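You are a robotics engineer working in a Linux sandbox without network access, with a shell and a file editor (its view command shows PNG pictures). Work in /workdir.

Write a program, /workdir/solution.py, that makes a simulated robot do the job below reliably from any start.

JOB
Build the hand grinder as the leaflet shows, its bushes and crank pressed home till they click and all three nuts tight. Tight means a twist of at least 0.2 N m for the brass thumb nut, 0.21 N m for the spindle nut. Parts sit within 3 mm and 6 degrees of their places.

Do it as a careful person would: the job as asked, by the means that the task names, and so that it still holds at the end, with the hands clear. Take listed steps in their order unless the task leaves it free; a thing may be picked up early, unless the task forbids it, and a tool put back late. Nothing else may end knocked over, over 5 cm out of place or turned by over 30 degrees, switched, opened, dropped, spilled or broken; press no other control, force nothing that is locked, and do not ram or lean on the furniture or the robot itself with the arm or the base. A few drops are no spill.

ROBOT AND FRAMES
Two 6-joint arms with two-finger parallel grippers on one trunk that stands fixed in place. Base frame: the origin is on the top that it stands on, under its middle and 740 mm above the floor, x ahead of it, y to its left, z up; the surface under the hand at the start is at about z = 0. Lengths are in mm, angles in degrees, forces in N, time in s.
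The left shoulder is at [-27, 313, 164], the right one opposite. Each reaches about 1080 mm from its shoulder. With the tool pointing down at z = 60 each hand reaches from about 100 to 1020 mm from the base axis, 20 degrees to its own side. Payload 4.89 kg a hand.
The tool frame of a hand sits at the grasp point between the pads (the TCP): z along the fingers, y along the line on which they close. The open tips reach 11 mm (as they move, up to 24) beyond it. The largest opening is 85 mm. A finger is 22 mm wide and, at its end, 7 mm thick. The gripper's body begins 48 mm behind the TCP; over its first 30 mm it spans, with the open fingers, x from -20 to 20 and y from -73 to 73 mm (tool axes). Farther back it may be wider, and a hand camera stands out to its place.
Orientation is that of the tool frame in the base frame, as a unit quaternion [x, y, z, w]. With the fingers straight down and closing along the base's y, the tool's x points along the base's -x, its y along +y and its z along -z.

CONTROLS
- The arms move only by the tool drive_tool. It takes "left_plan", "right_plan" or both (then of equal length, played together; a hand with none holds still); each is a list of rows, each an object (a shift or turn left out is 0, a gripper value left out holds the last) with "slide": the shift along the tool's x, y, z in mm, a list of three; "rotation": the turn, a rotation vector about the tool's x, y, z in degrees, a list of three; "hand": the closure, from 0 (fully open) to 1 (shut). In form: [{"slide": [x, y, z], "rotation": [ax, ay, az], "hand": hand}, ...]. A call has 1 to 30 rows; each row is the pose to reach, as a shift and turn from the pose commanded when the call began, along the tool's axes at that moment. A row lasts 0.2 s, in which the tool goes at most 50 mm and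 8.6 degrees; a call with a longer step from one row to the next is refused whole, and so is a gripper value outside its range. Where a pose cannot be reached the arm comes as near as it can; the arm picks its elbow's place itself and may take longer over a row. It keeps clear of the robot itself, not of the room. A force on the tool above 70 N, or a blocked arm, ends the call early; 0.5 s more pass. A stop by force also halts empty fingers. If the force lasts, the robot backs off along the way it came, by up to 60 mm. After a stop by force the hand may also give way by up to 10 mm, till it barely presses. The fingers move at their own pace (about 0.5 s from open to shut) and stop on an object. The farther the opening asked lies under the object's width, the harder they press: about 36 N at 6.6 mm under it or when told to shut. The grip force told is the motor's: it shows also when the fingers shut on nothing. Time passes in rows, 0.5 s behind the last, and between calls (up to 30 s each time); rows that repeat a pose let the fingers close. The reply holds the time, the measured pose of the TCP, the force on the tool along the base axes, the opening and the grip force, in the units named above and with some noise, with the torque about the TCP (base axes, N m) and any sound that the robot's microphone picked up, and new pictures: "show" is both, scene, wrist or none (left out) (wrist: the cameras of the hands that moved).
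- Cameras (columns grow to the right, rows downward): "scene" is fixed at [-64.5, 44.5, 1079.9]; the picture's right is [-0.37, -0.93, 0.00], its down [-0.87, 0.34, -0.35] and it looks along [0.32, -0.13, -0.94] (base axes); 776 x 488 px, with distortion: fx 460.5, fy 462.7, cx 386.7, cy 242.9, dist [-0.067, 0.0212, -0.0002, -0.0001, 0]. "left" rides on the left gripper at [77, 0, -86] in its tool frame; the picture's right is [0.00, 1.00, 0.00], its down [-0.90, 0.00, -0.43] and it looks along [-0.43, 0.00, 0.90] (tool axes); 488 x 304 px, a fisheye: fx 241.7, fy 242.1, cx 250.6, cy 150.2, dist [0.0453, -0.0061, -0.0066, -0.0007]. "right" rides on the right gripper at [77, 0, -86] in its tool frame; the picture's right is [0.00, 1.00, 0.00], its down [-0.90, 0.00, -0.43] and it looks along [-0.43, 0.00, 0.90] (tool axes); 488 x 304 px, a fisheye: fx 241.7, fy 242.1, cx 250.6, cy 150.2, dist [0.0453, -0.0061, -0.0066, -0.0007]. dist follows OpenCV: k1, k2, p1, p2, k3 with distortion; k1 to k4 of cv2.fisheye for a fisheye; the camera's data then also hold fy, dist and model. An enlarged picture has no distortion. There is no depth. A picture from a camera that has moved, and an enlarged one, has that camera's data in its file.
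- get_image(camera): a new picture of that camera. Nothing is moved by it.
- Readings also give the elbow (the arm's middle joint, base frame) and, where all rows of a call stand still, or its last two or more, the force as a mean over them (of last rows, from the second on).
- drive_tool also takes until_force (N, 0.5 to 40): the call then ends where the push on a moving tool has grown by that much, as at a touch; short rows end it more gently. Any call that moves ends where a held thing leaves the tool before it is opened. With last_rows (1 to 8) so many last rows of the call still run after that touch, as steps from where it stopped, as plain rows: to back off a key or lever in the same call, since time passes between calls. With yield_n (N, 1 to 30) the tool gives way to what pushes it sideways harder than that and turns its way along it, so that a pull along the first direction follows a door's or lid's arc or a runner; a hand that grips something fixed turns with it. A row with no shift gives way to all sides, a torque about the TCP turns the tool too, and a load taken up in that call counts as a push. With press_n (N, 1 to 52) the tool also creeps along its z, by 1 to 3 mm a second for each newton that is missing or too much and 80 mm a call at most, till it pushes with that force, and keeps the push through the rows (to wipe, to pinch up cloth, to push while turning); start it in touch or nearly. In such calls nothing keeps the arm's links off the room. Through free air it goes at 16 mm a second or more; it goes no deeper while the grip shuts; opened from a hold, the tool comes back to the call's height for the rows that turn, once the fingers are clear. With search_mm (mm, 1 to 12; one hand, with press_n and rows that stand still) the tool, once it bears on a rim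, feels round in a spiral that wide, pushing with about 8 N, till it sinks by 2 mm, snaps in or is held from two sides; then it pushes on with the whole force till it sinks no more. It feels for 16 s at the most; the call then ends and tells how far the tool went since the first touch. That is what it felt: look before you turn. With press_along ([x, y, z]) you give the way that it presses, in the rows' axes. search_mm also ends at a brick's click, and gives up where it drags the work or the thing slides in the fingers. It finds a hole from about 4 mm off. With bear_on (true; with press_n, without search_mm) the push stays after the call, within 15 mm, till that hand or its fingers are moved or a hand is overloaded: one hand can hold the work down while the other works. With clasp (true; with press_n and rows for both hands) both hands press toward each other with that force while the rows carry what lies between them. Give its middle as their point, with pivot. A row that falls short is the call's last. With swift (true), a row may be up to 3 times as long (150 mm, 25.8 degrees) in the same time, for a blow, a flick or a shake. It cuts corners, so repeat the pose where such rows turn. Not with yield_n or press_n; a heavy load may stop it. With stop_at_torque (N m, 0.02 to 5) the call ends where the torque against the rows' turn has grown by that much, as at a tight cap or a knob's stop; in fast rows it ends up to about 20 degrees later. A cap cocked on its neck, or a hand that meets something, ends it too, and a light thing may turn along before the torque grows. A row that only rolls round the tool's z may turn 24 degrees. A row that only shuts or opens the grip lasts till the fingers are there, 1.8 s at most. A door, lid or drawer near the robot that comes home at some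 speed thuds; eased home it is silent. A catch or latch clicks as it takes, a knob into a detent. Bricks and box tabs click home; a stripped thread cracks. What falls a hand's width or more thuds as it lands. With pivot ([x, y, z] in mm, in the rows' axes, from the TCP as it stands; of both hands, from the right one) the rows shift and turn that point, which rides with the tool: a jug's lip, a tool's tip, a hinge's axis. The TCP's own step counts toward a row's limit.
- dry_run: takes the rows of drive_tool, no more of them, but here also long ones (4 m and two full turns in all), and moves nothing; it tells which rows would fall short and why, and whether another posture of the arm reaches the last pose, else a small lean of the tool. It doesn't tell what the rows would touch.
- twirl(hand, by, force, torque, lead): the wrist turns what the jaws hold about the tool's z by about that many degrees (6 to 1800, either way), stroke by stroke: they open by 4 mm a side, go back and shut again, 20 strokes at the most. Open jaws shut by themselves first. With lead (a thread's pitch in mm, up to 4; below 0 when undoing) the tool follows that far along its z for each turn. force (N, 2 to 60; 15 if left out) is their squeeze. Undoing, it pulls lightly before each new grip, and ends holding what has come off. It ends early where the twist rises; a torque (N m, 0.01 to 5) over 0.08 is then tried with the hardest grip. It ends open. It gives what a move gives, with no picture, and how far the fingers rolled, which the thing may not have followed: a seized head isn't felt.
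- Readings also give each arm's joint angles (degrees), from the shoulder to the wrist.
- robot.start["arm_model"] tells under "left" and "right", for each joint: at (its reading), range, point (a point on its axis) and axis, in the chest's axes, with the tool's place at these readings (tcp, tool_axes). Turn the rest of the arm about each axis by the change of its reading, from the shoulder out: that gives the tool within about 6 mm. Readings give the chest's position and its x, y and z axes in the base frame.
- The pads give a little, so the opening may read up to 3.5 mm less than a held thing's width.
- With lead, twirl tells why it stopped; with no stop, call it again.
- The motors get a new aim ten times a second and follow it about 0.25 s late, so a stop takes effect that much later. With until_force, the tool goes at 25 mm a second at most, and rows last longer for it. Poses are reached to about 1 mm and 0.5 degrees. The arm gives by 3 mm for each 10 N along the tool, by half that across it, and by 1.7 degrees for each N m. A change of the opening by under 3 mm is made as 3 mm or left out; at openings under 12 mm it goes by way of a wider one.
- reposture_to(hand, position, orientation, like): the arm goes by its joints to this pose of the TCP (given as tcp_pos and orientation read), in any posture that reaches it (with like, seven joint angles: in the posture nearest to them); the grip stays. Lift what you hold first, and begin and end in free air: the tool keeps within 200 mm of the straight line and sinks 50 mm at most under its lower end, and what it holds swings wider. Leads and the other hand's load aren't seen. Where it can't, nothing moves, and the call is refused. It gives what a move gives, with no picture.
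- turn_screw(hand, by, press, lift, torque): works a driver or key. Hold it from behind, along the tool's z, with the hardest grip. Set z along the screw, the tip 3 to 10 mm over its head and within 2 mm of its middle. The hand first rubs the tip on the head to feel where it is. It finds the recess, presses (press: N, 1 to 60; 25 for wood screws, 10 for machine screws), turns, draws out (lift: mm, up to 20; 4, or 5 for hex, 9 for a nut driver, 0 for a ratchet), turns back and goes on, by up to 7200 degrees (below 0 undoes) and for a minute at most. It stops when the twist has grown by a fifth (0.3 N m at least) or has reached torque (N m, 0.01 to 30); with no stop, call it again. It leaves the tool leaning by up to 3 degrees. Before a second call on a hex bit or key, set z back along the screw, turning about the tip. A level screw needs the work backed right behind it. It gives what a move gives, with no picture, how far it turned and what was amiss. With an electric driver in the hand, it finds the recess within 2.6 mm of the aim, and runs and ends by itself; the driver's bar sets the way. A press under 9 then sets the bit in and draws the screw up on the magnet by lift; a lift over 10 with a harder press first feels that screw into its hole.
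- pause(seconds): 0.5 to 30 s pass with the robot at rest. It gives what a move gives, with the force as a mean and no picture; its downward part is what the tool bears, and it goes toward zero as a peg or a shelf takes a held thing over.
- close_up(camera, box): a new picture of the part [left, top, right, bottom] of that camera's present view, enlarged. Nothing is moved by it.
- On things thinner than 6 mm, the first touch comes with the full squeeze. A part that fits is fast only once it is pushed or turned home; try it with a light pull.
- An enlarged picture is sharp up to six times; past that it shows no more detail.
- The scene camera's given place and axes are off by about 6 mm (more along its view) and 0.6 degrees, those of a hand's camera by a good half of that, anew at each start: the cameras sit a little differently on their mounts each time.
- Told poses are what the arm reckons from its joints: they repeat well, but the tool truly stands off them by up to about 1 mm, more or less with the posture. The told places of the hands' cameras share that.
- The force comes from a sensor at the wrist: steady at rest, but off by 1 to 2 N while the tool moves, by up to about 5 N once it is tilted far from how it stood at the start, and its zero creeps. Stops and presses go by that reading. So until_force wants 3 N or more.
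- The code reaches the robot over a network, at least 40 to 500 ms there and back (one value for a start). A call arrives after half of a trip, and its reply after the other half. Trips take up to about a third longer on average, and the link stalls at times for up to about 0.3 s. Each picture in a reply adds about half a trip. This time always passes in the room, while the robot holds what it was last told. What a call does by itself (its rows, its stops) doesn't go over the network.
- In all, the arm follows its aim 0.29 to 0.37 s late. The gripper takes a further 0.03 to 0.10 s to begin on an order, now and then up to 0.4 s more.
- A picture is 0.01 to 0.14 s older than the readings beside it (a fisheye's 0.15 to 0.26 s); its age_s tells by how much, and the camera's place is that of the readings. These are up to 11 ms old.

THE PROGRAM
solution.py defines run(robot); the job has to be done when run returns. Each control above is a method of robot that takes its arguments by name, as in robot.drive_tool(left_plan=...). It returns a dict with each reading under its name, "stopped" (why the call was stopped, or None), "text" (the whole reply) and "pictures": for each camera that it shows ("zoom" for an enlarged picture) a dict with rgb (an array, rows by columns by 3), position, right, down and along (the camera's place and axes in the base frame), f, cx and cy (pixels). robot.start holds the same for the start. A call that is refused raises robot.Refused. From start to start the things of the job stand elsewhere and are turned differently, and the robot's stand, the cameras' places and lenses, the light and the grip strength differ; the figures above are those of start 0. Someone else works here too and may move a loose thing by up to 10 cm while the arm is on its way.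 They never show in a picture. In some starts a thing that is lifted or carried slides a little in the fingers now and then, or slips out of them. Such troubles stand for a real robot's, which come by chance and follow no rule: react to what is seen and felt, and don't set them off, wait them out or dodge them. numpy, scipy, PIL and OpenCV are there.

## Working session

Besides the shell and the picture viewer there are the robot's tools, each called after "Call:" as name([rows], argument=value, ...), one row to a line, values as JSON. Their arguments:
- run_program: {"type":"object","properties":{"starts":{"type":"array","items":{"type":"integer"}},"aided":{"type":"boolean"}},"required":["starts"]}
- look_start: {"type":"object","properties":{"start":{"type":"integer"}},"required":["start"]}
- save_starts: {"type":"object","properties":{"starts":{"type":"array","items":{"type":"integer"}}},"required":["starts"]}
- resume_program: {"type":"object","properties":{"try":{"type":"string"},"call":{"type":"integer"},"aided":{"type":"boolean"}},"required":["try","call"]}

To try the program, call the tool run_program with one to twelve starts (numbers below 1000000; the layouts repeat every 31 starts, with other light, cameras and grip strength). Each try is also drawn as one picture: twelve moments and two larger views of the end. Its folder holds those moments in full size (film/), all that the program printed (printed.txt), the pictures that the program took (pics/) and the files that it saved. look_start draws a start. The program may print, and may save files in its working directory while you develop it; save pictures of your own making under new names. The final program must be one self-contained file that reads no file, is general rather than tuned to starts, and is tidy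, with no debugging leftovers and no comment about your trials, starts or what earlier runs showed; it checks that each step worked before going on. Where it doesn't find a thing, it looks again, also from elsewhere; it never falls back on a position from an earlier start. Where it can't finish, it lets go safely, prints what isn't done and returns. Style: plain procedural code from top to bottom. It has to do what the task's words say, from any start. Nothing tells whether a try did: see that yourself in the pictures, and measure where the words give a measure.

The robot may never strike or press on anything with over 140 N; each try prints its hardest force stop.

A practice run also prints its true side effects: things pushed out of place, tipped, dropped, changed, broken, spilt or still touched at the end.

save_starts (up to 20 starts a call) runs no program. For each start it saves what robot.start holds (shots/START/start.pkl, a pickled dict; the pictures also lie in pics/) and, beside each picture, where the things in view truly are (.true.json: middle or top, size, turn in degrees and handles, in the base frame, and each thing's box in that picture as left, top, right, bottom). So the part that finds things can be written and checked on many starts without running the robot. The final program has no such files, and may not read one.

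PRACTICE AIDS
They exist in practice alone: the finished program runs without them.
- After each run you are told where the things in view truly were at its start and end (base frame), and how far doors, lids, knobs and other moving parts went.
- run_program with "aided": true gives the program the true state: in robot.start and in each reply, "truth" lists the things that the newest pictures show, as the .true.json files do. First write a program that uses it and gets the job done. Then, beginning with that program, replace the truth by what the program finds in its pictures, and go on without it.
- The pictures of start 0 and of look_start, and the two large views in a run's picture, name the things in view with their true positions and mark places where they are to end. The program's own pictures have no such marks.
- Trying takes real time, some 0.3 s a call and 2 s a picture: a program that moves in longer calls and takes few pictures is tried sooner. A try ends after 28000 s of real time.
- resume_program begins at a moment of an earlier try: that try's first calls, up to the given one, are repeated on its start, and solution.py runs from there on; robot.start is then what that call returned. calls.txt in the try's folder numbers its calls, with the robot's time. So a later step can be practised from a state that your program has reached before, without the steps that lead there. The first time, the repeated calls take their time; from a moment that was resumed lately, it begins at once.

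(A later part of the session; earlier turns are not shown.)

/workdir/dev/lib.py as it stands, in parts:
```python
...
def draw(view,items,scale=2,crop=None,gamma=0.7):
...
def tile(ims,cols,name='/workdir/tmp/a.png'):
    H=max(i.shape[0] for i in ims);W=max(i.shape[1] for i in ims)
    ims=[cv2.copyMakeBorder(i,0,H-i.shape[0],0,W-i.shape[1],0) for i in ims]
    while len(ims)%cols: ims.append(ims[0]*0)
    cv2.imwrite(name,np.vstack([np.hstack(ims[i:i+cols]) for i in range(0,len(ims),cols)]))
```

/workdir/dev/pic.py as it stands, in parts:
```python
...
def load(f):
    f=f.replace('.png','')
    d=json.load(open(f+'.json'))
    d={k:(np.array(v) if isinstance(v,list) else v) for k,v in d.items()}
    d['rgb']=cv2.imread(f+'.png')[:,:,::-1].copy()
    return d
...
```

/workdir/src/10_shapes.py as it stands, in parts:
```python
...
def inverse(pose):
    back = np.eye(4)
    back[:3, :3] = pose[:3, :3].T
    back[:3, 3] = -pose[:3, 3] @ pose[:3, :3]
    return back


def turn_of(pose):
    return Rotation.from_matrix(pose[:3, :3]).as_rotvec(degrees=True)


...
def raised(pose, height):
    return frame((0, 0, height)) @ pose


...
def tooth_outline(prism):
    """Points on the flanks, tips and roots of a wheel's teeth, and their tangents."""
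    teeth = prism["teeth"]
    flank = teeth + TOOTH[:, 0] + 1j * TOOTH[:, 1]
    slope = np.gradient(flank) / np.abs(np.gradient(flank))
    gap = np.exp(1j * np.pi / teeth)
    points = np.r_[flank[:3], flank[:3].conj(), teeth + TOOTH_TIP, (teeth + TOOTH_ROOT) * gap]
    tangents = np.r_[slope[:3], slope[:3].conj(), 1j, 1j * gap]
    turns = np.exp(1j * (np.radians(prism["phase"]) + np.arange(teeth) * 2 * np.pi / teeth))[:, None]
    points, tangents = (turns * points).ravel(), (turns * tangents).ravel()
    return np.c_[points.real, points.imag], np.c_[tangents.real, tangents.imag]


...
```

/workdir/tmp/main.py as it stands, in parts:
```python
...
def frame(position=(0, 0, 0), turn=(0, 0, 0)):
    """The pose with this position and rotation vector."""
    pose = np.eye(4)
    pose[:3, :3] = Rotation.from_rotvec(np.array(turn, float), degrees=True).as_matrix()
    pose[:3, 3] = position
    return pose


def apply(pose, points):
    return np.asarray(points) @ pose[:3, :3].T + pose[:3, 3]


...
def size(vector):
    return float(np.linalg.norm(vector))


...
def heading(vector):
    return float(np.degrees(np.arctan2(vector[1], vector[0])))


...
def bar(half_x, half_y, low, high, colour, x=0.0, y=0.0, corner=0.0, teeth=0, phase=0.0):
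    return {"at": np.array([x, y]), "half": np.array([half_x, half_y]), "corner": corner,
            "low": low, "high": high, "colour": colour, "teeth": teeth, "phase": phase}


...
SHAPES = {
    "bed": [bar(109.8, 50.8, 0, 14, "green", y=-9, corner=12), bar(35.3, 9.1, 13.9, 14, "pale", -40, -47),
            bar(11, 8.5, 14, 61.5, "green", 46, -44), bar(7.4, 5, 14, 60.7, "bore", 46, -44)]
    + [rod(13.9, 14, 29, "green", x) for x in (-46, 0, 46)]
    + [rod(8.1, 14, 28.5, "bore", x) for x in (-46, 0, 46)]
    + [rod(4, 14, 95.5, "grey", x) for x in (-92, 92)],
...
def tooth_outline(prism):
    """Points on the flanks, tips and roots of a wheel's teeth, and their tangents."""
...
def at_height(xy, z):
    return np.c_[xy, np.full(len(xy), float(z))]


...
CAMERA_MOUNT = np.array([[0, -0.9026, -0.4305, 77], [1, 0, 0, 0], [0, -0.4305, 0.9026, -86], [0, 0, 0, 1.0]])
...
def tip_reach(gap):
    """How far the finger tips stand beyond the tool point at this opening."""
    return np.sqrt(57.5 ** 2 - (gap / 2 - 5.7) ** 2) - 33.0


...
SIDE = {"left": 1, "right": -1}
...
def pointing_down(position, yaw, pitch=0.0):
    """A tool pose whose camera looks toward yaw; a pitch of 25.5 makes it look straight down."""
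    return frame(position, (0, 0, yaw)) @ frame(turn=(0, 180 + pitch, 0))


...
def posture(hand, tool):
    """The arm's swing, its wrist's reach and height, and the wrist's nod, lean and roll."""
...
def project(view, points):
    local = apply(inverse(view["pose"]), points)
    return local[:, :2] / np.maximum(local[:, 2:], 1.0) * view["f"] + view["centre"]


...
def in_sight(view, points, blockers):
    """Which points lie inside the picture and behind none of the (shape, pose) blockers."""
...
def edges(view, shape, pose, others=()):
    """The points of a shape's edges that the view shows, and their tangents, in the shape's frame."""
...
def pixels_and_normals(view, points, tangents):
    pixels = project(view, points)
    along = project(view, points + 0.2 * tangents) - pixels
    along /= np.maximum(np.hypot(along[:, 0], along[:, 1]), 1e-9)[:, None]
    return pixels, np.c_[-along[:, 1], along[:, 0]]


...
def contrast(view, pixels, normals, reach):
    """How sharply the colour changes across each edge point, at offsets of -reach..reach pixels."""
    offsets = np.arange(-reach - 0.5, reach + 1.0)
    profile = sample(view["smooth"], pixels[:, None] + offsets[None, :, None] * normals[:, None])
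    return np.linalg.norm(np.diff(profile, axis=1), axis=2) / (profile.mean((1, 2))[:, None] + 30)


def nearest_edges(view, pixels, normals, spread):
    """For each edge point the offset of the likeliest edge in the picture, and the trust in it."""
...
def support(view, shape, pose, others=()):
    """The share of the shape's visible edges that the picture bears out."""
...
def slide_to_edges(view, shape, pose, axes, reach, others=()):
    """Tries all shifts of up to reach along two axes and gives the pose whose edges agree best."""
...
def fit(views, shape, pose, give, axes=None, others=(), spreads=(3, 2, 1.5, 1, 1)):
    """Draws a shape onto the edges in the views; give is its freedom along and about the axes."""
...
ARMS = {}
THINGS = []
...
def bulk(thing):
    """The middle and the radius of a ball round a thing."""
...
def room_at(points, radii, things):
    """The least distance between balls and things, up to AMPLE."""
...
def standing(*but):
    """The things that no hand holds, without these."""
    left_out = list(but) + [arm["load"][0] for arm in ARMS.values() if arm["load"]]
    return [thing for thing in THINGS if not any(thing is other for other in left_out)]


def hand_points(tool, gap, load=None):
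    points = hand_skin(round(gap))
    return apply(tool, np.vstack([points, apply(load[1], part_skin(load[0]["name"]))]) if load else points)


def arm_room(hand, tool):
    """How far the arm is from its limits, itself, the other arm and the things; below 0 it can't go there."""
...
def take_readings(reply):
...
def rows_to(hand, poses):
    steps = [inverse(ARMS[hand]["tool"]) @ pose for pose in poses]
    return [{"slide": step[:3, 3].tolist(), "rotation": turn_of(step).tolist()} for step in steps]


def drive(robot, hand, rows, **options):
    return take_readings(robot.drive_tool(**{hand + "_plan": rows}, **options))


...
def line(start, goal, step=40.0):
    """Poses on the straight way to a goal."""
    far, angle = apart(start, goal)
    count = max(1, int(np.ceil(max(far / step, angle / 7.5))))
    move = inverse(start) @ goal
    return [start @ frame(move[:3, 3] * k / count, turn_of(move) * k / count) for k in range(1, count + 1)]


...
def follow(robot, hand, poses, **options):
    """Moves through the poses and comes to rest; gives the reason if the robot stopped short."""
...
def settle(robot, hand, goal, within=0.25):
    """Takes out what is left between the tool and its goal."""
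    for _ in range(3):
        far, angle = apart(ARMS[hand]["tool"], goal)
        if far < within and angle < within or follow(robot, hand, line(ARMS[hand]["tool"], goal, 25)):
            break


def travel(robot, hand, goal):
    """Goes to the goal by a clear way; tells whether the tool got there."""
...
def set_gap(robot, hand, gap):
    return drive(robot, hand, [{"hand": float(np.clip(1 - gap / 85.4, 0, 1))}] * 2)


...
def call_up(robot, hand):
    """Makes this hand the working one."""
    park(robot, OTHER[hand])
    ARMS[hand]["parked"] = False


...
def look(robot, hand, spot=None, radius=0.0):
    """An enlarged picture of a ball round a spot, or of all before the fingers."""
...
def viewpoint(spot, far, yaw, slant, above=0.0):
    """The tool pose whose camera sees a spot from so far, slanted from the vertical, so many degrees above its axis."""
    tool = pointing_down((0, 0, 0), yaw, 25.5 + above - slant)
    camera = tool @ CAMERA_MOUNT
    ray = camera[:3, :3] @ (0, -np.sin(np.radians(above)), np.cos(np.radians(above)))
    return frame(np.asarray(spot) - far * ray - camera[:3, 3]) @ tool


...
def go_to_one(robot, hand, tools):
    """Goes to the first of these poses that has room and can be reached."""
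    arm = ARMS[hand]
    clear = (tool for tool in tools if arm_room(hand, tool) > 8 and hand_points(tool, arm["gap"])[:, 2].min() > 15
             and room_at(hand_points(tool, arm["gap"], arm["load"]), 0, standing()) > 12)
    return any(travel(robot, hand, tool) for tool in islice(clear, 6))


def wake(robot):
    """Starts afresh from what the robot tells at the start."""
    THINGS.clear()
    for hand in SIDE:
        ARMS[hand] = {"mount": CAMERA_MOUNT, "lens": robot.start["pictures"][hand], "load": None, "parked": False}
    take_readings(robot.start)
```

Call:
run_program(starts=[0,2], aided=true)

```text
start 0: the program ran to its end; ended at 45 s after 44 calls; force stops 0; side effects: none; picture: runs/010_start0/film.png
truly, at the start (base frame, mm): grinder bed middle [183.0, -56.0, 49.0], turned -39.0 degrees; drive gear middle [492.0, 325.0, 46.0], turned -107.0 degrees; double gear middle [424.0, 228.0, 31.0], turned 98.0 degrees; pinion spindle middle [138.0, 141.0, 56.0], turned -151.0 degrees; spacer pillar middle [369.0, -212.0, 50.0], turned -95.0 degrees; spacer pillar middle [364.0, -267.0, 50.0], turned -95.0 degrees; bridge bar middle [401.0, -52.0, 5.0], turned -83.0 degrees; steel flange middle [95.0, -240.0, 4.0], turned 23.0 degrees; small grindstone middle [201.0, -385.0, 8.0], turned 163.0 degrees; steel flange middle [166.0, -491.0, 4.0], turned 168.0 degrees; tool rest middle [573.0, -434.0, 42.0], turned -68.0 degrees; bronze bush middle [193.0, 125.0, 11.0], turned -21.0 degrees; bronze bush middle [232.0, 198.0, 11.0], turned 125.0 degrees; bronze bush middle [215.0, 286.0, 11.0], turned -158.0 degrees; brass thumb nut middle [250.0, -217.0, 7.0], turned -86.0 degrees; brass thumb nut middle [439.0, -410.0, 7.0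], turned 80.0 degrees
truly, at the end (base frame, mm): grinder bed middle [183.0, -56.0, 49.0], turned -39.0 degrees; drive gear middle [492.0, 325.0, 46.0], turned -107.0 degrees; double gear middle [424.0, 228.0, 31.0], turned 98.0 degrees; pinion spindle middle [138.0, 141.0, 56.0], turned -151.0 degrees; spacer pillar middle [369.0, -212.0, 50.0], turned -95.0 degrees; spacer pillar middle [364.0, -267.0, 50.0], turned -95.0 degrees; bridge bar middle [401.0, -52.0, 5.0], turned -83.0 degrees; steel flange middle [95.0, -240.0, 4.0], turned 23.0 degrees; small grindstone middle [201.0, -385.0, 8.0], turned 163.0 degrees; steel flange middle [166.0, -491.0, 4.0], turned 168.0 degrees; tool rest middle [573.0, -434.0, 42.0], turned -68.0 degrees; bronze bush middle [193.0, 125.0, 11.0], turned -21.0 degrees; bronze bush middle [232.0, 198.0, 11.0], turned 125.0 degrees; bronze bush middle [215.0, 286.0, 11.0], turned -158.0 degrees; brass thumb nut middle [250.0, -217.0, 7.0], turned -86.0 degrees; brass thumb nut middle [439.0, -410.0, 7.0], turned 80.0 degrees
left near True 15 [-36. 437. 506.  43. -17. -17.]
right near True 18 [-32. 287. 555.  35.  -1.  -2.]
left (170, 244.0, 0) True [-40. 394. 553.  28. -10. -18.] 5
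left (440, 244.0, 0) True [-24. 586. 553.  24. -17. -32.] 7
left (440, 544.0, 0) True [ 13. 523. 553.  19. -23. -50.] 8
left (170, 544.0, 0) True [ 35. 279. 553.  18. -24. -52.] 10
right (440, -56.0, 0) True [ 10. 570. 553.  20.  22.  46.] 12
right (170, -56.0, 0) True [ 25. 402. 553.  22.  21.  41.] 14
right (170, -356.0, 0) True [ 13. 305. 554.  26. -13. -24.] 16
right (440, -356.0, 0) True [ 12. 527. 552.  21. -21. -43.] 18
right (440, -656.0, 0) True [-25. 532. 553.  13. -26. -62.] 19
right (170, -656.0, 0) True [-51. 321. 554.  10. -28. -69.] 21

start 2: the program ran to its end; ended at 45 s after 46 calls; force stops 0; side effects: none; picture: runs/010_start2/film.png
truly, at the start (base frame, mm): grinder bed middle [312.0, -564.0, 49.0], turned -87.0 degrees; drive gear middle [393.0, -376.0, 46.0], turned 65.0 degrees; double gear middle [188.0, -303.0, 34.0], turned -67.0 degrees; pinion spindle middle [214.0, -588.0, 56.0], turned 91.0 degrees; spacer pillar middle [435.0, -747.0, 50.0], turned -89.0 degrees; spacer pillar middle [436.0, -802.0, 50.0], turned -89.0 degrees; bridge bar middle [442.0, -596.0, 5.0], turned 112.0 degrees; steel flange middle [342.0, -723.0, 4.0], turned -161.0 degrees; small grindstone middle [314.0, -890.0, 8.0], turned -178.0 degrees; steel flange middle [130.0, -661.0, 4.0], turned -29.0 degrees; tool rest middle [327.0, -1045.0, 42.0], turned -123.0 degrees; bronze bush middle [453.0, -282.0, 11.0], turned 79.0 degrees; bronze bush middle [135.0, -542.0, 11.0], turned 66.0 degrees; brass thumb nut middle [246.0, -719.0, 7.0], turned -97.0 degrees; brass thumb nut middle [310.0, -808.0, 7.0], turned 63.0 degrees; spindle nut middle [233.0, -945.0, 8.0], turned 165.0 degrees
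truly, at the end (base frame, mm): grinder bed middle [312.0, -564.0, 49.0], turned -87.0 degrees; drive gear middle [393.0, -376.0, 46.0], turned 65.0 degrees; double gear middle [188.0, -303.0, 34.0], turned -67.0 degrees; pinion spindle middle [214.0, -588.0, 56.0], turned 91.0 degrees; spacer pillar middle [436.0, -802.0, 50.0], turned -89.0 degrees; bridge bar middle [442.0, -596.0, 5.0], turned 112.0 degrees; steel flange middle [342.0, -723.0, 4.0], turned -161.0 degrees; small grindstone middle [314.0, -890.0, 8.0], turned -178.0 degrees; steel flange middle [130.0, -661.0, 4.0], turned -29.0 degrees; tool rest middle [327.0, -1045.0, 42.0], turned -123.0 degrees; bronze bush middle [453.0, -282.0, 11.0], turned 79.0 degrees; bronze bush middle [135.0, -542.0, 11.0], turned 66.0 degrees; brass thumb nut middle [246.0, -719.0, 7.0], turned -97.0 degrees; brass thumb nut middle [310.0, -808.0, 7.0], turned 63.0 degrees; spindle nut middle [233.0, -945.0, 8.0], turned 165.0 degrees; hand crank middle [437.0, -936.0, 50.0], turned 91.0 degrees
left near True 17 [-26. 444. 506.  44. -14. -14.]
right near True 6 [-96. 237. 506.  45.  -4.  -4.]
left (440, 36.0, 0) True [-33. 735. 553.  29.  -3.  -6.] 6
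left (170, 36.0, 0) True [-49. 568. 553.  29.   5.   8.] 8
right (170, -264.0, 0) True [ -9. 288. 553.  29.   5.   9.] 11
right (440, -264.0, 0) True [-12. 523. 554.  26.  13.  25.] 12
right (440, -564.0, 0) True [-40. 592. 553.  29.  -0.   0.] 14
right (170, -564.0, 0) True [-56. 348. 554.  24. -17. -33.] 16
right (170, -864.0, 0) True [-72. 583. 554.  19. -23. -48.] 17
right (440, -864.0, 0) True [-48. 724. 553.  21. -21. -44.] 19
right (440, -1164.0, 0) True [-58. 805. 553.  -4. -29. -99.] 21
right (170, -1164.0, 0) True [-76. 725. 554.  -4. -29. -97.] 22
```

```bash
cd /workdir; python3 - <<'E'
import sys; sys.path.insert(0,'/workdir/dev')
from lib import *
d=pickle.load(open('runs/010_start0/survey.pkl','rb'))
for t in d['truth']: print(t['name'],t['centre'],t['size'],t['yaw'],t['tilt'])
print([round(v['f']) for v in d['views']])
tile([v['rgb'][:,:,::-1] for v in d['views']],4)
E
```

```text
grinder bed [183.0, -56.0, 49.0] [220.0, 102.0, 97.0] -39.0 0
drive gear [492.0, 325.0, 46.0] [67.0, 67.0, 92.0] -107.0 0
double gear [424.0, 228.0, 31.0] [67.0, 67.0, 68.0] 98.0 33
pinion spindle [138.0, 141.0, 56.0] [31.0, 31.0, 111.0] -151.0 0
spacer pillar [369.0, -212.0, 50.0] [18.0, 18.0, 56.0] -95.0 0
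spacer pillar [364.0, -267.0, 50.0] [18.0, 18.0, 56.0] -95.0 0
bridge bar [401.0, -52.0, 5.0] [214.0, 32.0, 10.0] -83.0 0
steel flange [95.0, -240.0, 4.0] [34.0, 34.0, 8.0] 23.0 0
small grindstone [201.0, -385.0, 8.0] [56.0, 56.0, 16.0] 163.0 0
steel flange [166.0, -491.0, 4.0] [34.0, 34.0, 8.0] 168.0 0
tool rest [573.0, -434.0, 42.0] [40.0, 24.0, 84.0] -68.0 0
bronze bush [193.0, 125.0, 11.0] [23.0, 23.0, 22.0] -21.0 0
bronze bush [232.0, 198.0, 11.0] [23.0, 23.0, 22.0] 125.0 0
bronze bush [215.0, 286.0, 11.0] [23.0, 23.0, 22.0] -158.0 0
brass thumb nut [250.0, -217.0, 7.0] [27.0, 27.0, 14.0] -86.0 0
brass thumb nut [439.0, -410.0, 7.0] [27.0, 27.0, 14.0] 80.0 0
[293, 293, 293, 293, 293, 293, 293, 293, 293, 293, 293, 293]
```

View /workdir/tmp/a.png

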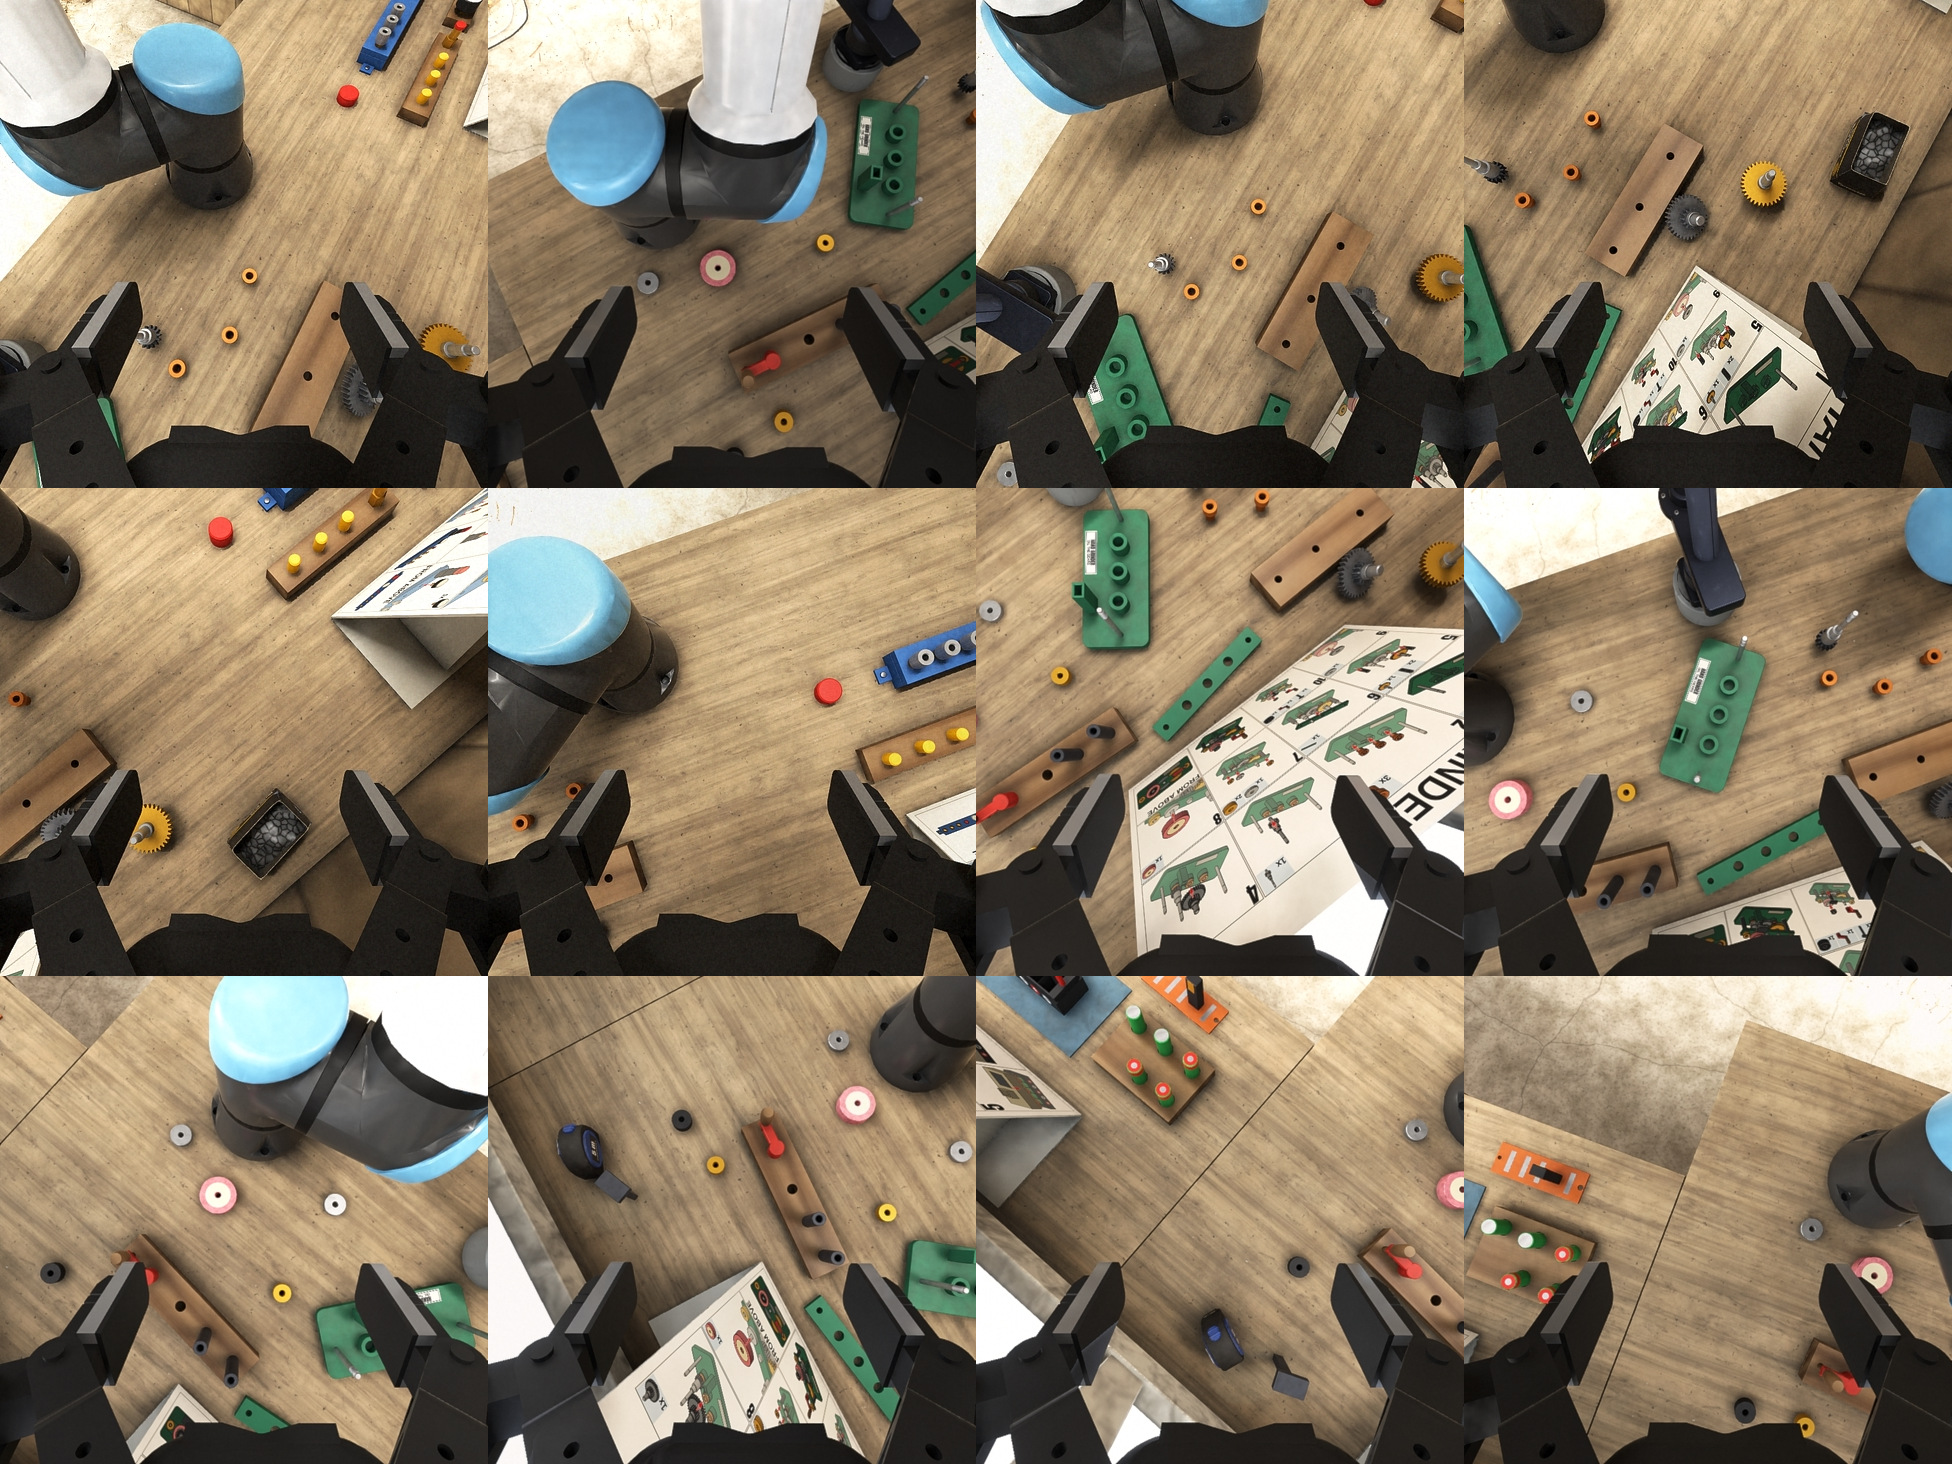

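```bash
cd /workdir; cat > src/50_measure.py <<'E'

# ------------------------------------------------------------------ measuring


def new_thing(name, pose, shape=None):
    return {"name": name, "pose": pose, "shape": [dict(prism) for prism in shape or SHAPES[name]], "built": False}


def neighbours(thing):
    """The shapes and poses of the things that may hide this one."""
    middle, radius = bulk(thing)
    return [(other["shape"], other["pose"]) for other in THINGS if other is not thing and other["name"] in SHAPES
            and size(bulk(other)[0] - middle) < radius + bulk(other)[1] + 40]


def read_teeth(views, thing, others):
    """Turns each wheel of a thing so that its teeth lie on those in the views."""
    for prism in thing["shape"]:
        if not prism["teeth"]:
            continue
        turns = np.linspace(0, 360 / prism["teeth"], 36, endpoint=False)
        scores = np.zeros(len(turns))
        ring, along = (at_height(xy, z) for xy, z in zip(tooth_outline(prism), (prism["high"], 0)))
        for view in views:
            seen = in_sight(view, apply(thing["pose"], ring), [(thing["shape"], thing["pose"])] + others)
            for k, turn in enumerate(turns if seen.sum() > 20 else ()):
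                pose = thing["pose"] @ frame(turn=(0, 0, turn))
                pixels, normals = pixels_and_normals(view, apply(pose, ring[seen]), along[seen] @ pose[:3, :3].T)
                slope = contrast(view, pixels, normals, 1).mean(1)
                scores[k] += (slope / (slope + 2 * view["faint"])).sum()
        prism["phase"] += turns[(2 * scores + np.roll(scores, 1) + np.roll(scores, -1)).argmax()]


def measure(views, thing, reach, give):
    """Puts a thing where the views show it, at most reach away; gives how well they bear it out."""
    others, shape = neighbours(thing), thing["shape"]
    if reach:
        thing["pose"] = slide_to_edges(views[0], shape, thing["pose"], np.eye(3)[:2], reach, others)
    for _ in range(2 if any(prism["teeth"] for prism in shape) else 1):
        read_teeth(views, thing, others)
        thing["pose"] = fit(views, shape, thing["pose"], np.array(give), others=others)
    return min(support(view, shape, thing["pose"], others) for view in views)


def calibrate(robot, hand, thing):
    """Finds how the camera sits on a hand, from views of one thing from all round."""
    arm, views = ARMS[hand], []
    middle, radius = bulk(thing)
    middle = middle * (1, 1, 0.4)
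    swing = posture(hand, pointing_down(middle, 0))[0]
    turns = (-135, -80, -25, 30, 85, 140)
    if posture(hand, arm["tool"])[5] * SIDE[hand] > 0:
        turns = turns[::-1]
    for turn, above in zip(turns, (22, 4, 22, 4, 22, 4)):
        tools = [viewpoint(middle, far, swing + turn + more, 25.5 + above - pitch, above)
                 for pitch in (0, 15, -15, 30) for far in (140 + radius, 220 + radius) for more in (0, -20, 20)]
        if go_to_one(robot, hand, tools):
            views.append(look(robot, hand, middle, radius))
    matches, others, shape = [], neighbours(thing), thing["shape"]
    for view in views:
        pose = slide_to_edges(view, shape, thing["pose"], np.eye(3)[:2], 14, others)
        pose = fit([view], shape, pose, np.array([5, 5, 5, 1, 1, 3]), others=others, spreads=(5, 4, 3, 3, 2, 1.5, 1, 1))
        if support(view, shape, pose, others) > 0.3:
            points, tangents = edges(view, shape, pose, others)
            pixels, normals = pixels_and_normals(view, apply(pose, points), tangents @ pose[:3, :3].T)
            offset, trust = nearest_edges(view, pixels, normals, 1.0)
            matches.append((view, points, pixels + offset[:, None] * normals, normals * np.sqrt(trust)[:, None]))
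    if len(matches) < 3:
        return False

    def misfit(x):
        pose, mount = thing["pose"] @ frame(x[6:9], x[9:]), CAMERA_MOUNT @ frame(x[:3], x[3:6])
        errors = [((project({**view, "pose": view["tool"] @ mount}, apply(pose, points)) - pixels) * normals).sum(1)
                  for view, points, pixels, normals in matches]
        return np.concatenate(errors + [x / (1, 1, 1, 0.2, 0.2, 0.2, 9, 9, 0.2, 0.1, 0.1, 9)])

    best = least_squares(misfit, np.zeros(12), loss="soft_l1")
    arm["mount"] = CAMERA_MOUNT @ frame(best.x[:3], best.x[3:6])
    thing["pose"] = thing["pose"] @ frame(best.x[6:9], best.x[9:])
    arm["cal"] = best, views, matches
    return float(np.median(np.abs(best.fun))) < 1.0
E
cat > dev/aid.py <<'E'
"""Development helpers: truth-based things, checkpoints, tracing."""
import sys; sys.path.insert(0,'/workdir/dev')
import lib
from lib import *
NAMES={'grinder bed':'bed','bronze bush':'bush','pinion spindle':'pinion','double gear':'double gear','drive gear':'drive gear','spacer pillar':'pillar','bridge bar':'bridge','steel flange':'flange','small grindstone':'stone','tool rest':'tool rest','brass thumb nut':'thumb nut','spindle nut':'spindle nut','hand crank':'crank'}
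def true_pose(t):
    n=NAMES[t['name']]; c=np.array(t['centre'],float); z=t['foot_top_z'][0]
    off={'bed':(0,9,0),'crank':(-19,0,0)}.get(n,(0,0,0))
    return frame((c[0],c[1],z),(0,0,t['yaw']))@frame(off)
def from_truth(truth):
    for t in truth:
        if t['name'] in NAMES: THINGS.append(new_thing(NAMES[t['name']],true_pose(t)))
def named(n): return [t for t in THINGS if t['name']==n]
class Trace:
    def __init__(s,robot,verbose=True): s.r=robot; s.Refused=robot.Refused; s.start=robot.start; s.n=0; s.verbose=verbose; s.truth=robot.start.get('truth'); s.last=None
    def __getattr__(s,k):
        f=getattr(s.r,k)
        def g(**kw):
            r=f(**kw); s.n+=1; s.last=r
            if r.get('truth'): s.truth=r['truth']
            opts={a:b for a,b in kw.items() if not a.endswith('_plan')}
            extra=[l for l in r['text'].split('\n') if l and not l.startswith(('left','right','chest','t:','truth'))]
            if s.verbose and k not in('dry_run','close_up') and (opts or extra or s.verbose>1):
                h=kw.get('hand') or ('left' if 'left_plan' in kw else 'right')
                print(f"  #{s.n} {k} {opts} t={r.get('t')} p={r.get(h+'_tcp_pos')} F={r.get(h+'_wrist_force')} T={r.get(h+'_ft_torque')} gap={r.get(h+'_finger_gap')} g={r.get(h+'_grip_force')} {r.get('stopped')} {extra}"[:700])
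            return r
        return g
def save(robot,name):
    print(f'== checkpoint {name} after call {robot.n}')
    pickle.dump(({h:{k:v for k,v in a.items() if k!='cal'} for h,a in ARMS.items()},THINGS),open(f'{name}.pkl','wb'))
def restore(robot,path):
    arms,things=pickle.load(open(path,'rb')); ARMS.clear(); ARMS.update(arms); THINGS[:]=things; take_readings(robot.start)
def show(pose): return f"{np.round(pose[:3,3],2)} tilt {np.degrees(np.arccos(np.clip(pose[2,2],-1,1))):.2f} yaw {heading(pose[:2,0]):.2f}"
E
cat > solution.py <<'E'
import sys; sys.path.insert(0,'/workdir/dev')
from aid import *
def run(robot):
    robot=Trace(robot); wake(robot); from_truth(robot.start['truth'])
    THINGS.append(new_thing('leaflet',frame((633,44,0)),[bar(100,215,0,265,'pale')]))
    bed=named('bed')[0]; p0=bed['pose'].copy(); print(show(p0)); out={}
    for hand in SIDE:
        call_up(robot,hand); t0=time.process_time(); bed['pose']=p0.copy()
        ok=calibrate(robot,hand,bed); best,views,matches=ARMS[hand]['cal']
        print(hand,ok,len(views),len(matches),best.x,np.median(np.abs(best.fun)),show(bed['pose']),time.process_time()-t0)
        ims=[]
        for v in views:
            v['pose']=v['tool']@ARMS[hand]['mount']
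            P=fit([v],bed['shape'],bed['pose'],np.array([2,2,2,.01,.01,1]),others=neighbours(bed))
            print('   ',np.round(posture(hand,v['tool'])),show(P),round(support(v,bed['shape'],P),2))
            ims.append(draw(v,[(bed['shape'],bed['pose'],[])],1))
        tile(ims,3,hand+'.png'); out[hand]=views
    pickle.dump(out,open('views.pkl','wb'))
    save(robot,'cal')
E
```

```text
(no output)
```

Call:
run_program(starts=[3], aided=true)

```text
start 3: the program ran to its end; ended at 47 s after 47 calls; force stops 0; side effects: none; picture: runs/011_start3/film.png
truly, at the start (base frame, mm): grinder bed middle [287.0, -31.0, 49.0], turned 70.0 degrees; drive gear middle [353.0, 362.0, 46.0], turned 75.0 degrees; double gear middle [90.0, 204.0, 34.0], turned 27.0 degrees; pinion spindle middle [208.0, 165.0, 56.0], turned 167.0 degrees; spacer pillar middle [465.0, -233.0, 50.0], turned -93.0 degrees; spacer pillar middle [462.0, -288.0, 50.0], turned -93.0 degrees; bridge bar middle [456.0, -70.0, 5.0], turned -86.0 degrees; steel flange middle [348.0, -210.0, 4.0], turned 46.0 degrees; small grindstone middle [340.0, -385.0, 8.0], turned -3.0 degrees; steel flange middle [247.0, -313.0, 4.0], turned 72.0 degrees; tool rest middle [420.0, -518.0, 42.0], turned -168.0 degrees; bronze bush middle [547.0, 224.0, 11.0], turned -51.0 degrees; bronze bush middle [187.0, 294.0, 11.0], turned 169.0 degrees; bronze bush middle [134.0, 46.0, 11.0], turned 98.0 degrees; brass thumb nut middle [92.0, -31.0, 7.0], turned -119.0 degrees; brass thumb nut middle [275.0, -238.0, 7.0], turned 67.0 degrees
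truly, at the end (base frame, mm): grinder bed middle [287.0, -31.0, 49.0], turned 70.0 degrees; drive gear middle [353.0, 362.0, 46.0], turned 75.0 degrees; double gear middle [90.0, 204.0, 34.0], turned 27.0 degrees; pinion spindle middle [208.0, 165.0, 56.0], turned 167.0 degrees; spacer pillar middle [465.0, -233.0, 50.0], turned -93.0 degrees; spacer pillar middle [462.0, -288.0, 50.0], turned -93.0 degrees; bridge bar middle [456.0, -70.0, 5.0], turned -86.0 degrees; steel flange middle [348.0, -210.0, 4.0], turned 46.0 degrees; small grindstone middle [340.0, -385.0, 8.0], turned -3.0 degrees; steel flange middle [247.0, -313.0, 4.0], turned 72.0 degrees; tool rest middle [420.0, -518.0, 42.0], turned -168.0 degrees; bronze bush middle [547.0, 224.0, 11.0], turned -51.0 degrees; bronze bush middle [187.0, 294.0, 11.0], turned 169.0 degrees; bronze bush middle [134.0, 46.0, 11.0], turned 98.0 degrees; brass thumb nut middle [92.0, -31.0, 7.0], turned -119.0 degrees; brass thumb nut middle [275.0, -238.0, 7.0], turned 67.0 degrees
[278.54 -27.92   0.  ] tilt 0.00 yaw 70.00
left True 6 6 [-0.089  0.609 -4.057  0.292 -0.176  0.016 -0.427 -1.045  0.029 -0.244 -0.077 -0.558] 0.3793037374076552 [279.38 -28.68   0.03] tilt 0.26 yaw 69.44 0.565120133
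    [-43. 431. 445.  -0.  -0. 135.] [279.25 -29.21   0.21] tilt 0.26 yaw 69.44 0.84
    [-50. 492. 427.   0.   0.  88.] [279.54 -28.66   0.1 ] tilt 0.26 yaw 69.56 0.86
    [-45. 532. 444.  -0.   0.  27.] [279.37 -28.62  -0.33] tilt 0.26 yaw 69.44 0.84
    [-47. 463. 426.  -0.  -0. -26.] [279.63 -28.74  -0.62] tilt 0.26 yaw 69.37 0.82
    [-55. 517. 445.   0.   0. -73.] [279.32 -28.65  -0.18] tilt 0.26 yaw 69.45 0.86
    [ -46.  499.  426.    0.    0. -137.] [279.22 -28.59   0.02] tilt 0.26 yaw 69.36 0.81
right True 6 6 [-0.775  0.922  2.067  0.458  0.162  0.337 -0.312 -0.193  0.074 -0.092 -0.101 -0.683] 0.3647572023813051 [278.62 -28.28   0.07] tilt 0.14 yaw 69.32 0.648772363
    [  50.  422.  444.    0.   -0. -112.] [278.72 -28.22  -0.21] tilt 0.14 yaw 69.27 0.86
    [ 39. 421. 427.  -0.   0. -88.] [278.52 -28.04   0.18] tilt 0.14 yaw 69.25 0.86
    [ 46. 493. 444.   0.  -0. -26.] [278.64 -28.16  -0.24] tilt 0.14 yaw 69.44 0.88
    [ 44. 413. 426.   0.   0.  26.] [278.36 -28.7    0.16] tilt 0.14 yaw 69.39 0.9
    [ 35. 428. 445.   0.  -0.  73.] [278.62 -28.25  -0.39] tilt 0.14 yaw 69.38 0.86
    [ 44. 448. 426.  -0.   0. 137.] [278.95 -28.48  -0.25] tilt 0.14 yaw 69.22 0.85
== checkpoint cal after call 47
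```

```bash
cd /workdir; python3 - <<'E'
p='/workdir/src/10_shapes.py'; s=open(p).read()
s=s.replace("return np.c_[points.real, points.imag], np.c_[tangents.real, tangents.imag]","return np.c_[points.real, points.imag] + prism[\"at\"], np.c_[tangents.real, tangents.imag]")
open(p,'w').write(s)
p='/workdir/src/50_measure.py'; s=open(p).read()
s=s.replace('''                pose = thing["pose"] @ frame(turn=(0, 0, turn))
''','''                pose = thing["pose"] @ frame((*prism["at"], 0), (0, 0, turn)) @ frame((*-prism["at"], 0))
''')
open(p,'w').write(s)
E
cat > src/60_grasp.py <<'E'

# ------------------------------------------------------------------ taking parts
# A grip is the height of the finger tips on a part, the part's width there, and a cost.

GRIPS = {
    "bush": [(14.8, 22.8, 0)],
    "pinion": [(63, 8, 0), (31, 20, 5)],
    "double gear": [(50, 14, 0)],
    "drive gear": [(51, 14, 0)],
    "pillar": [(30, 18, 0), (18, 18, 5)],
    "bridge": [(1.2, 32, 0)],
    "flange": [(1.2, 34, 0)],
    "thumb nut": [(4, 26.6, 0)],
    "stone": [(4, 56, 0)],
    "tool rest": [(72, 40, 0)],
    "crank": [(6, 22, 0)],
    "spindle nut": [(3, 30.6, 0)],
}
GRIP_YAWS = {"bridge": (0, 180), "tool rest": (90, 270), "crank": (0, 180)}


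def grip_pose(low, width, yaw, pitch):
    """The tool's pose in a part's frame, with the lowest corner of the fingers at this height."""
    slope = abs(np.sin(np.radians(pitch)))
    inside = min(11.0, 2.5 / max(slope, 1e-6))
    return (pointing_down((0, 0, low + inside * slope), yaw, pitch)
            @ frame((np.sign(pitch) * (inside - 11), 0, -tip_reach(width))))


def stance_cost(hand, tool, gap, things):
    """How bad a pose is for the hand; infinite where it has no room."""
    free = arm_room(hand, tool)
    if free < 0:
        return np.inf
    points = hand_points(tool, gap)
    room = room_at(points, 0, things)
    if room < 0.3 or points[:, 2].min() < 0.5:
        return np.inf
    return 150 / (room + 2) + 150 / (free + 8) + abs(posture(hand, tool)[5]) / 40
E
cat > solution.py <<'E'
import sys; sys.path.insert(0,'/workdir/dev')
from aid import *
import os
def snap(view,items,name):
    cv2.imwrite(name+'.png',draw(view,[(t['shape'],t['pose'],neighbours(t)) for t in items],1))
def best(hand,pose,name,low,width,gap,things,yaws=None):
    c=[(stance_cost(hand,pose@g,gap,things),k,g) for k,yaw in enumerate(yaws or GRIP_YAWS.get(name,range(0,360,15))) for g in [grip_pose(low,width,yaw,0)]]
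    return min(c)
def pick(robot,hand,part,g=None):
    arm=ARMS[hand]; name=part['name']; low,width,_=GRIPS[name][0]; gap=min(width+16,85)
    call_up(robot,hand)
    if g is None: cost,_,g=best(hand,part['pose'],name,low,width,gap,standing(part)); print('pick',name,cost)
    top=max(p['high'] for p in part['shape']); middle,radius=bulk(part)
    set_gap(robot,hand,gap)
    over=raised(part['pose']@g,top-low+25)
    A=raised(over,25)@frame((-65,0,0))
    views=[]
    for T in (A,over):
        if travel(robot,hand,T): views.append(look(robot,hand,middle,radius+10))
        else: print('no view')
    p0=part['pose']; s=measure(views,part,8,(4,4,2,.01,.01,4 if name in GRIP_YAWS else .01))
    print(name,'from',show(p0),'to',show(part['pose']),'support',s)
    for i,v in enumerate(views): snap(v,[part],f'{robot.n}_{i}')
    goal=part['pose']@g
    settle(robot,hand,raised(goal,top-low+8))
    follow(robot,hand,line(arm['tool'],goal,5),until_force=6); settle(robot,hand,goal)
    r=drive(robot,hand,[{'hand':float(np.clip(1-(width-8)/85.4,0,1))}]*4)
    print('gap',arm['gap'],arm['squeeze'],arm['force'],'off',(inverse(goal)@arm['tool'])[:3,3])
    v=look(robot,hand,middle,radius+4); p0=part['pose']
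    s=measure([v],part,0,(1,1,.1,.01,.01,2 if name in GRIP_YAWS else .01)); snap(v,[part],f'{robot.n}_g')
    print('gripped',np.round((inverse(arm['tool'])@p0)[:3,3],2),np.round((inverse(arm['tool'])@part['pose'])[:3,3],2),s)
    arm['load']=(part,inverse(arm['tool'])@part['pose'])
    follow(robot,hand,line(arm['tool'],raised(arm['tool'],30),15))
def hover(robot,hand,seat,rise,yaws=None):
    arm=ARMS[hand]; part,held=arm['load']; bed=named('bed')[0]
    c=[(stance_cost(hand,bed['pose']@s@inverse(held),arm['gap']+10,standing()),k,s) for k,yaw in enumerate(yaws or range(0,360,15)) for s in [seat@frame(turn=(0,0,yaw))]]
    cost,_,seat=min(c); print('place cost',cost)
    assert travel(robot,hand,raised(bed['pose']@seat@inverse(held),rise))
    part['pose']=arm['tool']@held; middle,radius=bulk(part)
    v=look(robot,hand,(bed['pose']@seat)[:3,3]+(0,0,rise),110); p0=bed['pose']
    s=measure([v],bed,0,(2,2,1,.01,.01,1)); print('bed',show(p0),'->',show(bed['pose']),s); snap(v,[bed,part],f'{robot.n}_b')
    v=look(robot,hand,middle,radius+4); read_teeth([v],part,neighbours(part))
    P=fit([v],part['shape'],part['pose'],np.array([1,.5,1,1,2,1]),axes=arm['tool'][:3,:3],others=neighbours(part))
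    print('held',np.round(held[:3,3],2),np.round((inverse(arm['tool'])@P)[:3,3],2),np.round(turn_of(inverse(part['pose'])@P),2),support(v,part['shape'],P)); snap(v,[part],f'{robot.n}_h')
    return bed['pose']@seat@inverse(held),seat
def build(part,seat):
    bed=named('bed')[0]
    for p in part['shape']:
        q=dict(p); q['at']=apply(seat,np.r_[p['at'],0])[:2]; q['low']+=seat[2,3]; q['high']+=seat[2,3]; q['phase']+=heading(seat[:2,0]); bed['shape'].append(q)
    bed.pop('ball',None); THINGS[:]=[t for t in THINGS if t is not part]
def off(hand,goal): return np.round(ARMS[hand]['tool'][:3,3]-goal[:3,3],2)
def run(robot):
    robot=Trace(robot); restore(robot,'/workdir/runs/011_start3/cal.pkl'); robot.n=47
    hand='left'; arm=ARMS[hand]
    for part,x in zip(named('bush'),(-46,0,46)):
        pick(robot,hand,part)
        goal,seat=hover(robot,hand,frame((x,0,15)),24)
        settle(robot,hand,raised(goal,18))
        r=drive(robot,hand,rows_to(hand,line(arm['tool'],raised(goal,-2),2)),until_force=5); print('off',off(hand,goal))
        for f in (10,20,30,40):
            r=drive(robot,hand,[{}]*6,press_n=f); print('off',off(hand,goal))
            if 'click' in r['text']: break
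        print(r['text'])
        set_gap(robot,hand,arm['gap']+10); arm['load']=None; build(part,seat); print('off',off(hand,goal))
        follow(robot,hand,line(arm['tool'],raised(arm['tool'],40)))
    save(robot,'bushes')
E
```

```text
(no output)
```

Call:
resume_program(try="011_start3", call=47, aided=true)

```text
start 3: the program crashed; ended at 97 s after 39 calls; force stops 0; side effects: none; picture: runs/012_start3/film.png
truly, at the start (base frame, mm): grinder bed middle [287.0, -31.0, 49.0], turned 70.0 degrees; drive gear middle [353.0, 362.0, 46.0], turned 75.0 degrees; double gear middle [90.0, 204.0, 34.0], turned 27.0 degrees; pinion spindle middle [208.0, 165.0, 56.0], turned 167.0 degrees; spacer pillar middle [465.0, -233.0, 50.0], turned -93.0 degrees; spacer pillar middle [462.0, -288.0, 50.0], turned -93.0 degrees; bridge bar middle [456.0, -70.0, 5.0], turned -86.0 degrees; steel flange middle [348.0, -210.0, 4.0], turned 46.0 degrees; small grindstone middle [340.0, -385.0, 8.0], turned -3.0 degrees; steel flange middle [247.0, -313.0, 4.0], turned 72.0 degrees; tool rest middle [420.0, -518.0, 42.0], turned -168.0 degrees; bronze bush middle [547.0, 224.0, 11.0], turned -51.0 degrees; bronze bush middle [187.0, 294.0, 11.0], turned 169.0 degrees; bronze bush middle [134.0, 46.0, 11.0], turned 98.0 degrees; brass thumb nut middle [92.0, -31.0, 7.0], turned -119.0 degrees; brass thumb nut middle [275.0, -238.0, 7.0], turned 67.0 degrees
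truly, at the end (base frame, mm): grinder bed middle [287.0, -31.0, 49.0], turned 70.0 degrees; drive gear middle [353.0, 362.0, 46.0], turned 75.0 degrees; double gear middle [90.0, 204.0, 34.0], turned 27.0 degrees; pinion spindle middle [208.0, 165.0, 56.0], turned 167.0 degrees; spacer pillar middle [465.0, -233.0, 50.0], turned -93.0 degrees; spacer pillar middle [462.0, -288.0, 50.0], turned -93.0 degrees; bridge bar middle [456.0, -70.0, 5.0], turned -86.0 degrees; steel flange middle [348.0, -210.0, 4.0], turned 46.0 degrees; small grindstone middle [340.0, -385.0, 8.0], turned -3.0 degrees; steel flange middle [247.0, -313.0, 4.0], turned 72.0 degrees; tool rest middle [420.0, -518.0, 42.0], turned -168.0 degrees; bronze bush middle [263.0, -71.0, 28.0], turned -67.0 degrees; bronze bush middle [187.0, 294.0, 11.0], turned 169.0 degrees; bronze bush middle [134.0, 46.0, 11.0], turned 98.0 degrees; brass thumb nut middle [92.0, -31.0, 7.0], turned -119.0 degrees; brass thumb nut middle [275.0, -238.0, 7.0], turned 67.0 degrees
 got ["stopped in row 4 (left hand): the force on the tool changed by as much as was asked; the commanded pose now lies on the row's line, as far along as the tool got"]
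off [ 0.17 -0.5  13.2 ]
  #78 drive_tool {'press_n': 10} t=86.0 p=[263.9, -72.9, 61.2] F=[0.6, 0.1, 1.0] T=[-0.05, 0.1, 0.01] gap=22.8 g=28.7 None []
off [ 0.37 -0.3   5.6 ]
  #79 drive_tool {'press_n': 20} t=87.9 p=[264.0, -73.5, 54.2] F=[-2.2, 4.5, 17.9] T=[0.05, 0.19, 0.01] gap=22.8 g=29.7 None []
off [ 0.47 -0.9  -1.4 ]
  #80 drive_tool {'press_n': 30} t=89.7 p=[264.0, -73.5, 54.1] F=[-3.8, 7.6, 30.0] T=[0.15, 0.31, 0.01] gap=22.8 g=29.7 None []
off [ 0.47 -0.9  -1.5 ]
  #81 drive_tool {'press_n': 40} t=91.6 p=[264.0, -73.5, 54.1] F=[-5.0, 9.5, 37.8] T=[0.2, 0.37, 0.01] gap=22.8 g=30.0 None []
off [ 0.47 -0.9  -1.5 ]
t: 91.6
left_tcp_pos: [264.0, -73.5, 54.1]
left_orientation: [0.54, 0.841, 0.0, 0.0]
left_wrist_force: [-5.0, 9.5, 37.8]
left_mean force: [-5.19, 9.65, 37.94]
left_ft_torque: [0.2, 0.37, 0.01]
left_finger_gap: 22.8
left_grip_force: 30.0
left_joint angles: [53.0, 18.4, 0.0, 115.4, 133.8, 90.0, -12.4]
left_elbow: [135.0, 309.1, 566.8]
right_tcp_pos: [345.7, -358.1, 348.1]
right_orientation: [0.131, 0.991, 0.001, 0.0]
right_wrist_force: [0.0, 0.1, 0.2]
right_mean force: [0.15, -0.11, 0.13]
right_ft_torque: [-0.01, 0.0, 0.0]
right_finger_gap: 85.2
right_grip_force: 0.0
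right_joint angles: [-15.1, -32.2, 0.0, 112.4, 80.2, 89.9, -0.1]
right_elbow: [-157.1, -354.1, 524.1]
left joints allow a turn about the tool's z of: [160.0, -180.0]
chest position: [0.1, -0.0, 163.9]
chest axes: [[1.0, 0.0, 0.0003], [0.0, 1.0, -0.0001], [-0.0003, 0.0001, 1.0]]
off [ 0.47 -0.9  -1.3 ]
pick bush inf
no view
no view
Traceback (most recent call last):
  File "solution.py", line 56, in run
    pick(robot,hand,part)
    ~~~~^^^^^^^^^^^^^^^^^
  File "solution.py", line 21, in pick
    p0=part['pose']; s=measure(views,part,8,(4,4,2,.01,.01,4 if name in GRIP_YAWS else .01))
                       ~~~~~~~^^^^^^^^^^^^^^^^^^^^^^^^^^^^^^^^^^^^^^^^^^^^^^^^^^^^^^^^^^^^^^
  File "/workdir/tmp/main.py", line 731, in measure
    thing["pose"] = slide_to_edges(views[0], shape, thing["pose"], np.eye(3)[:2], reach, others)
                                   ~~~~~^^^
IndexError: list index out of range
```

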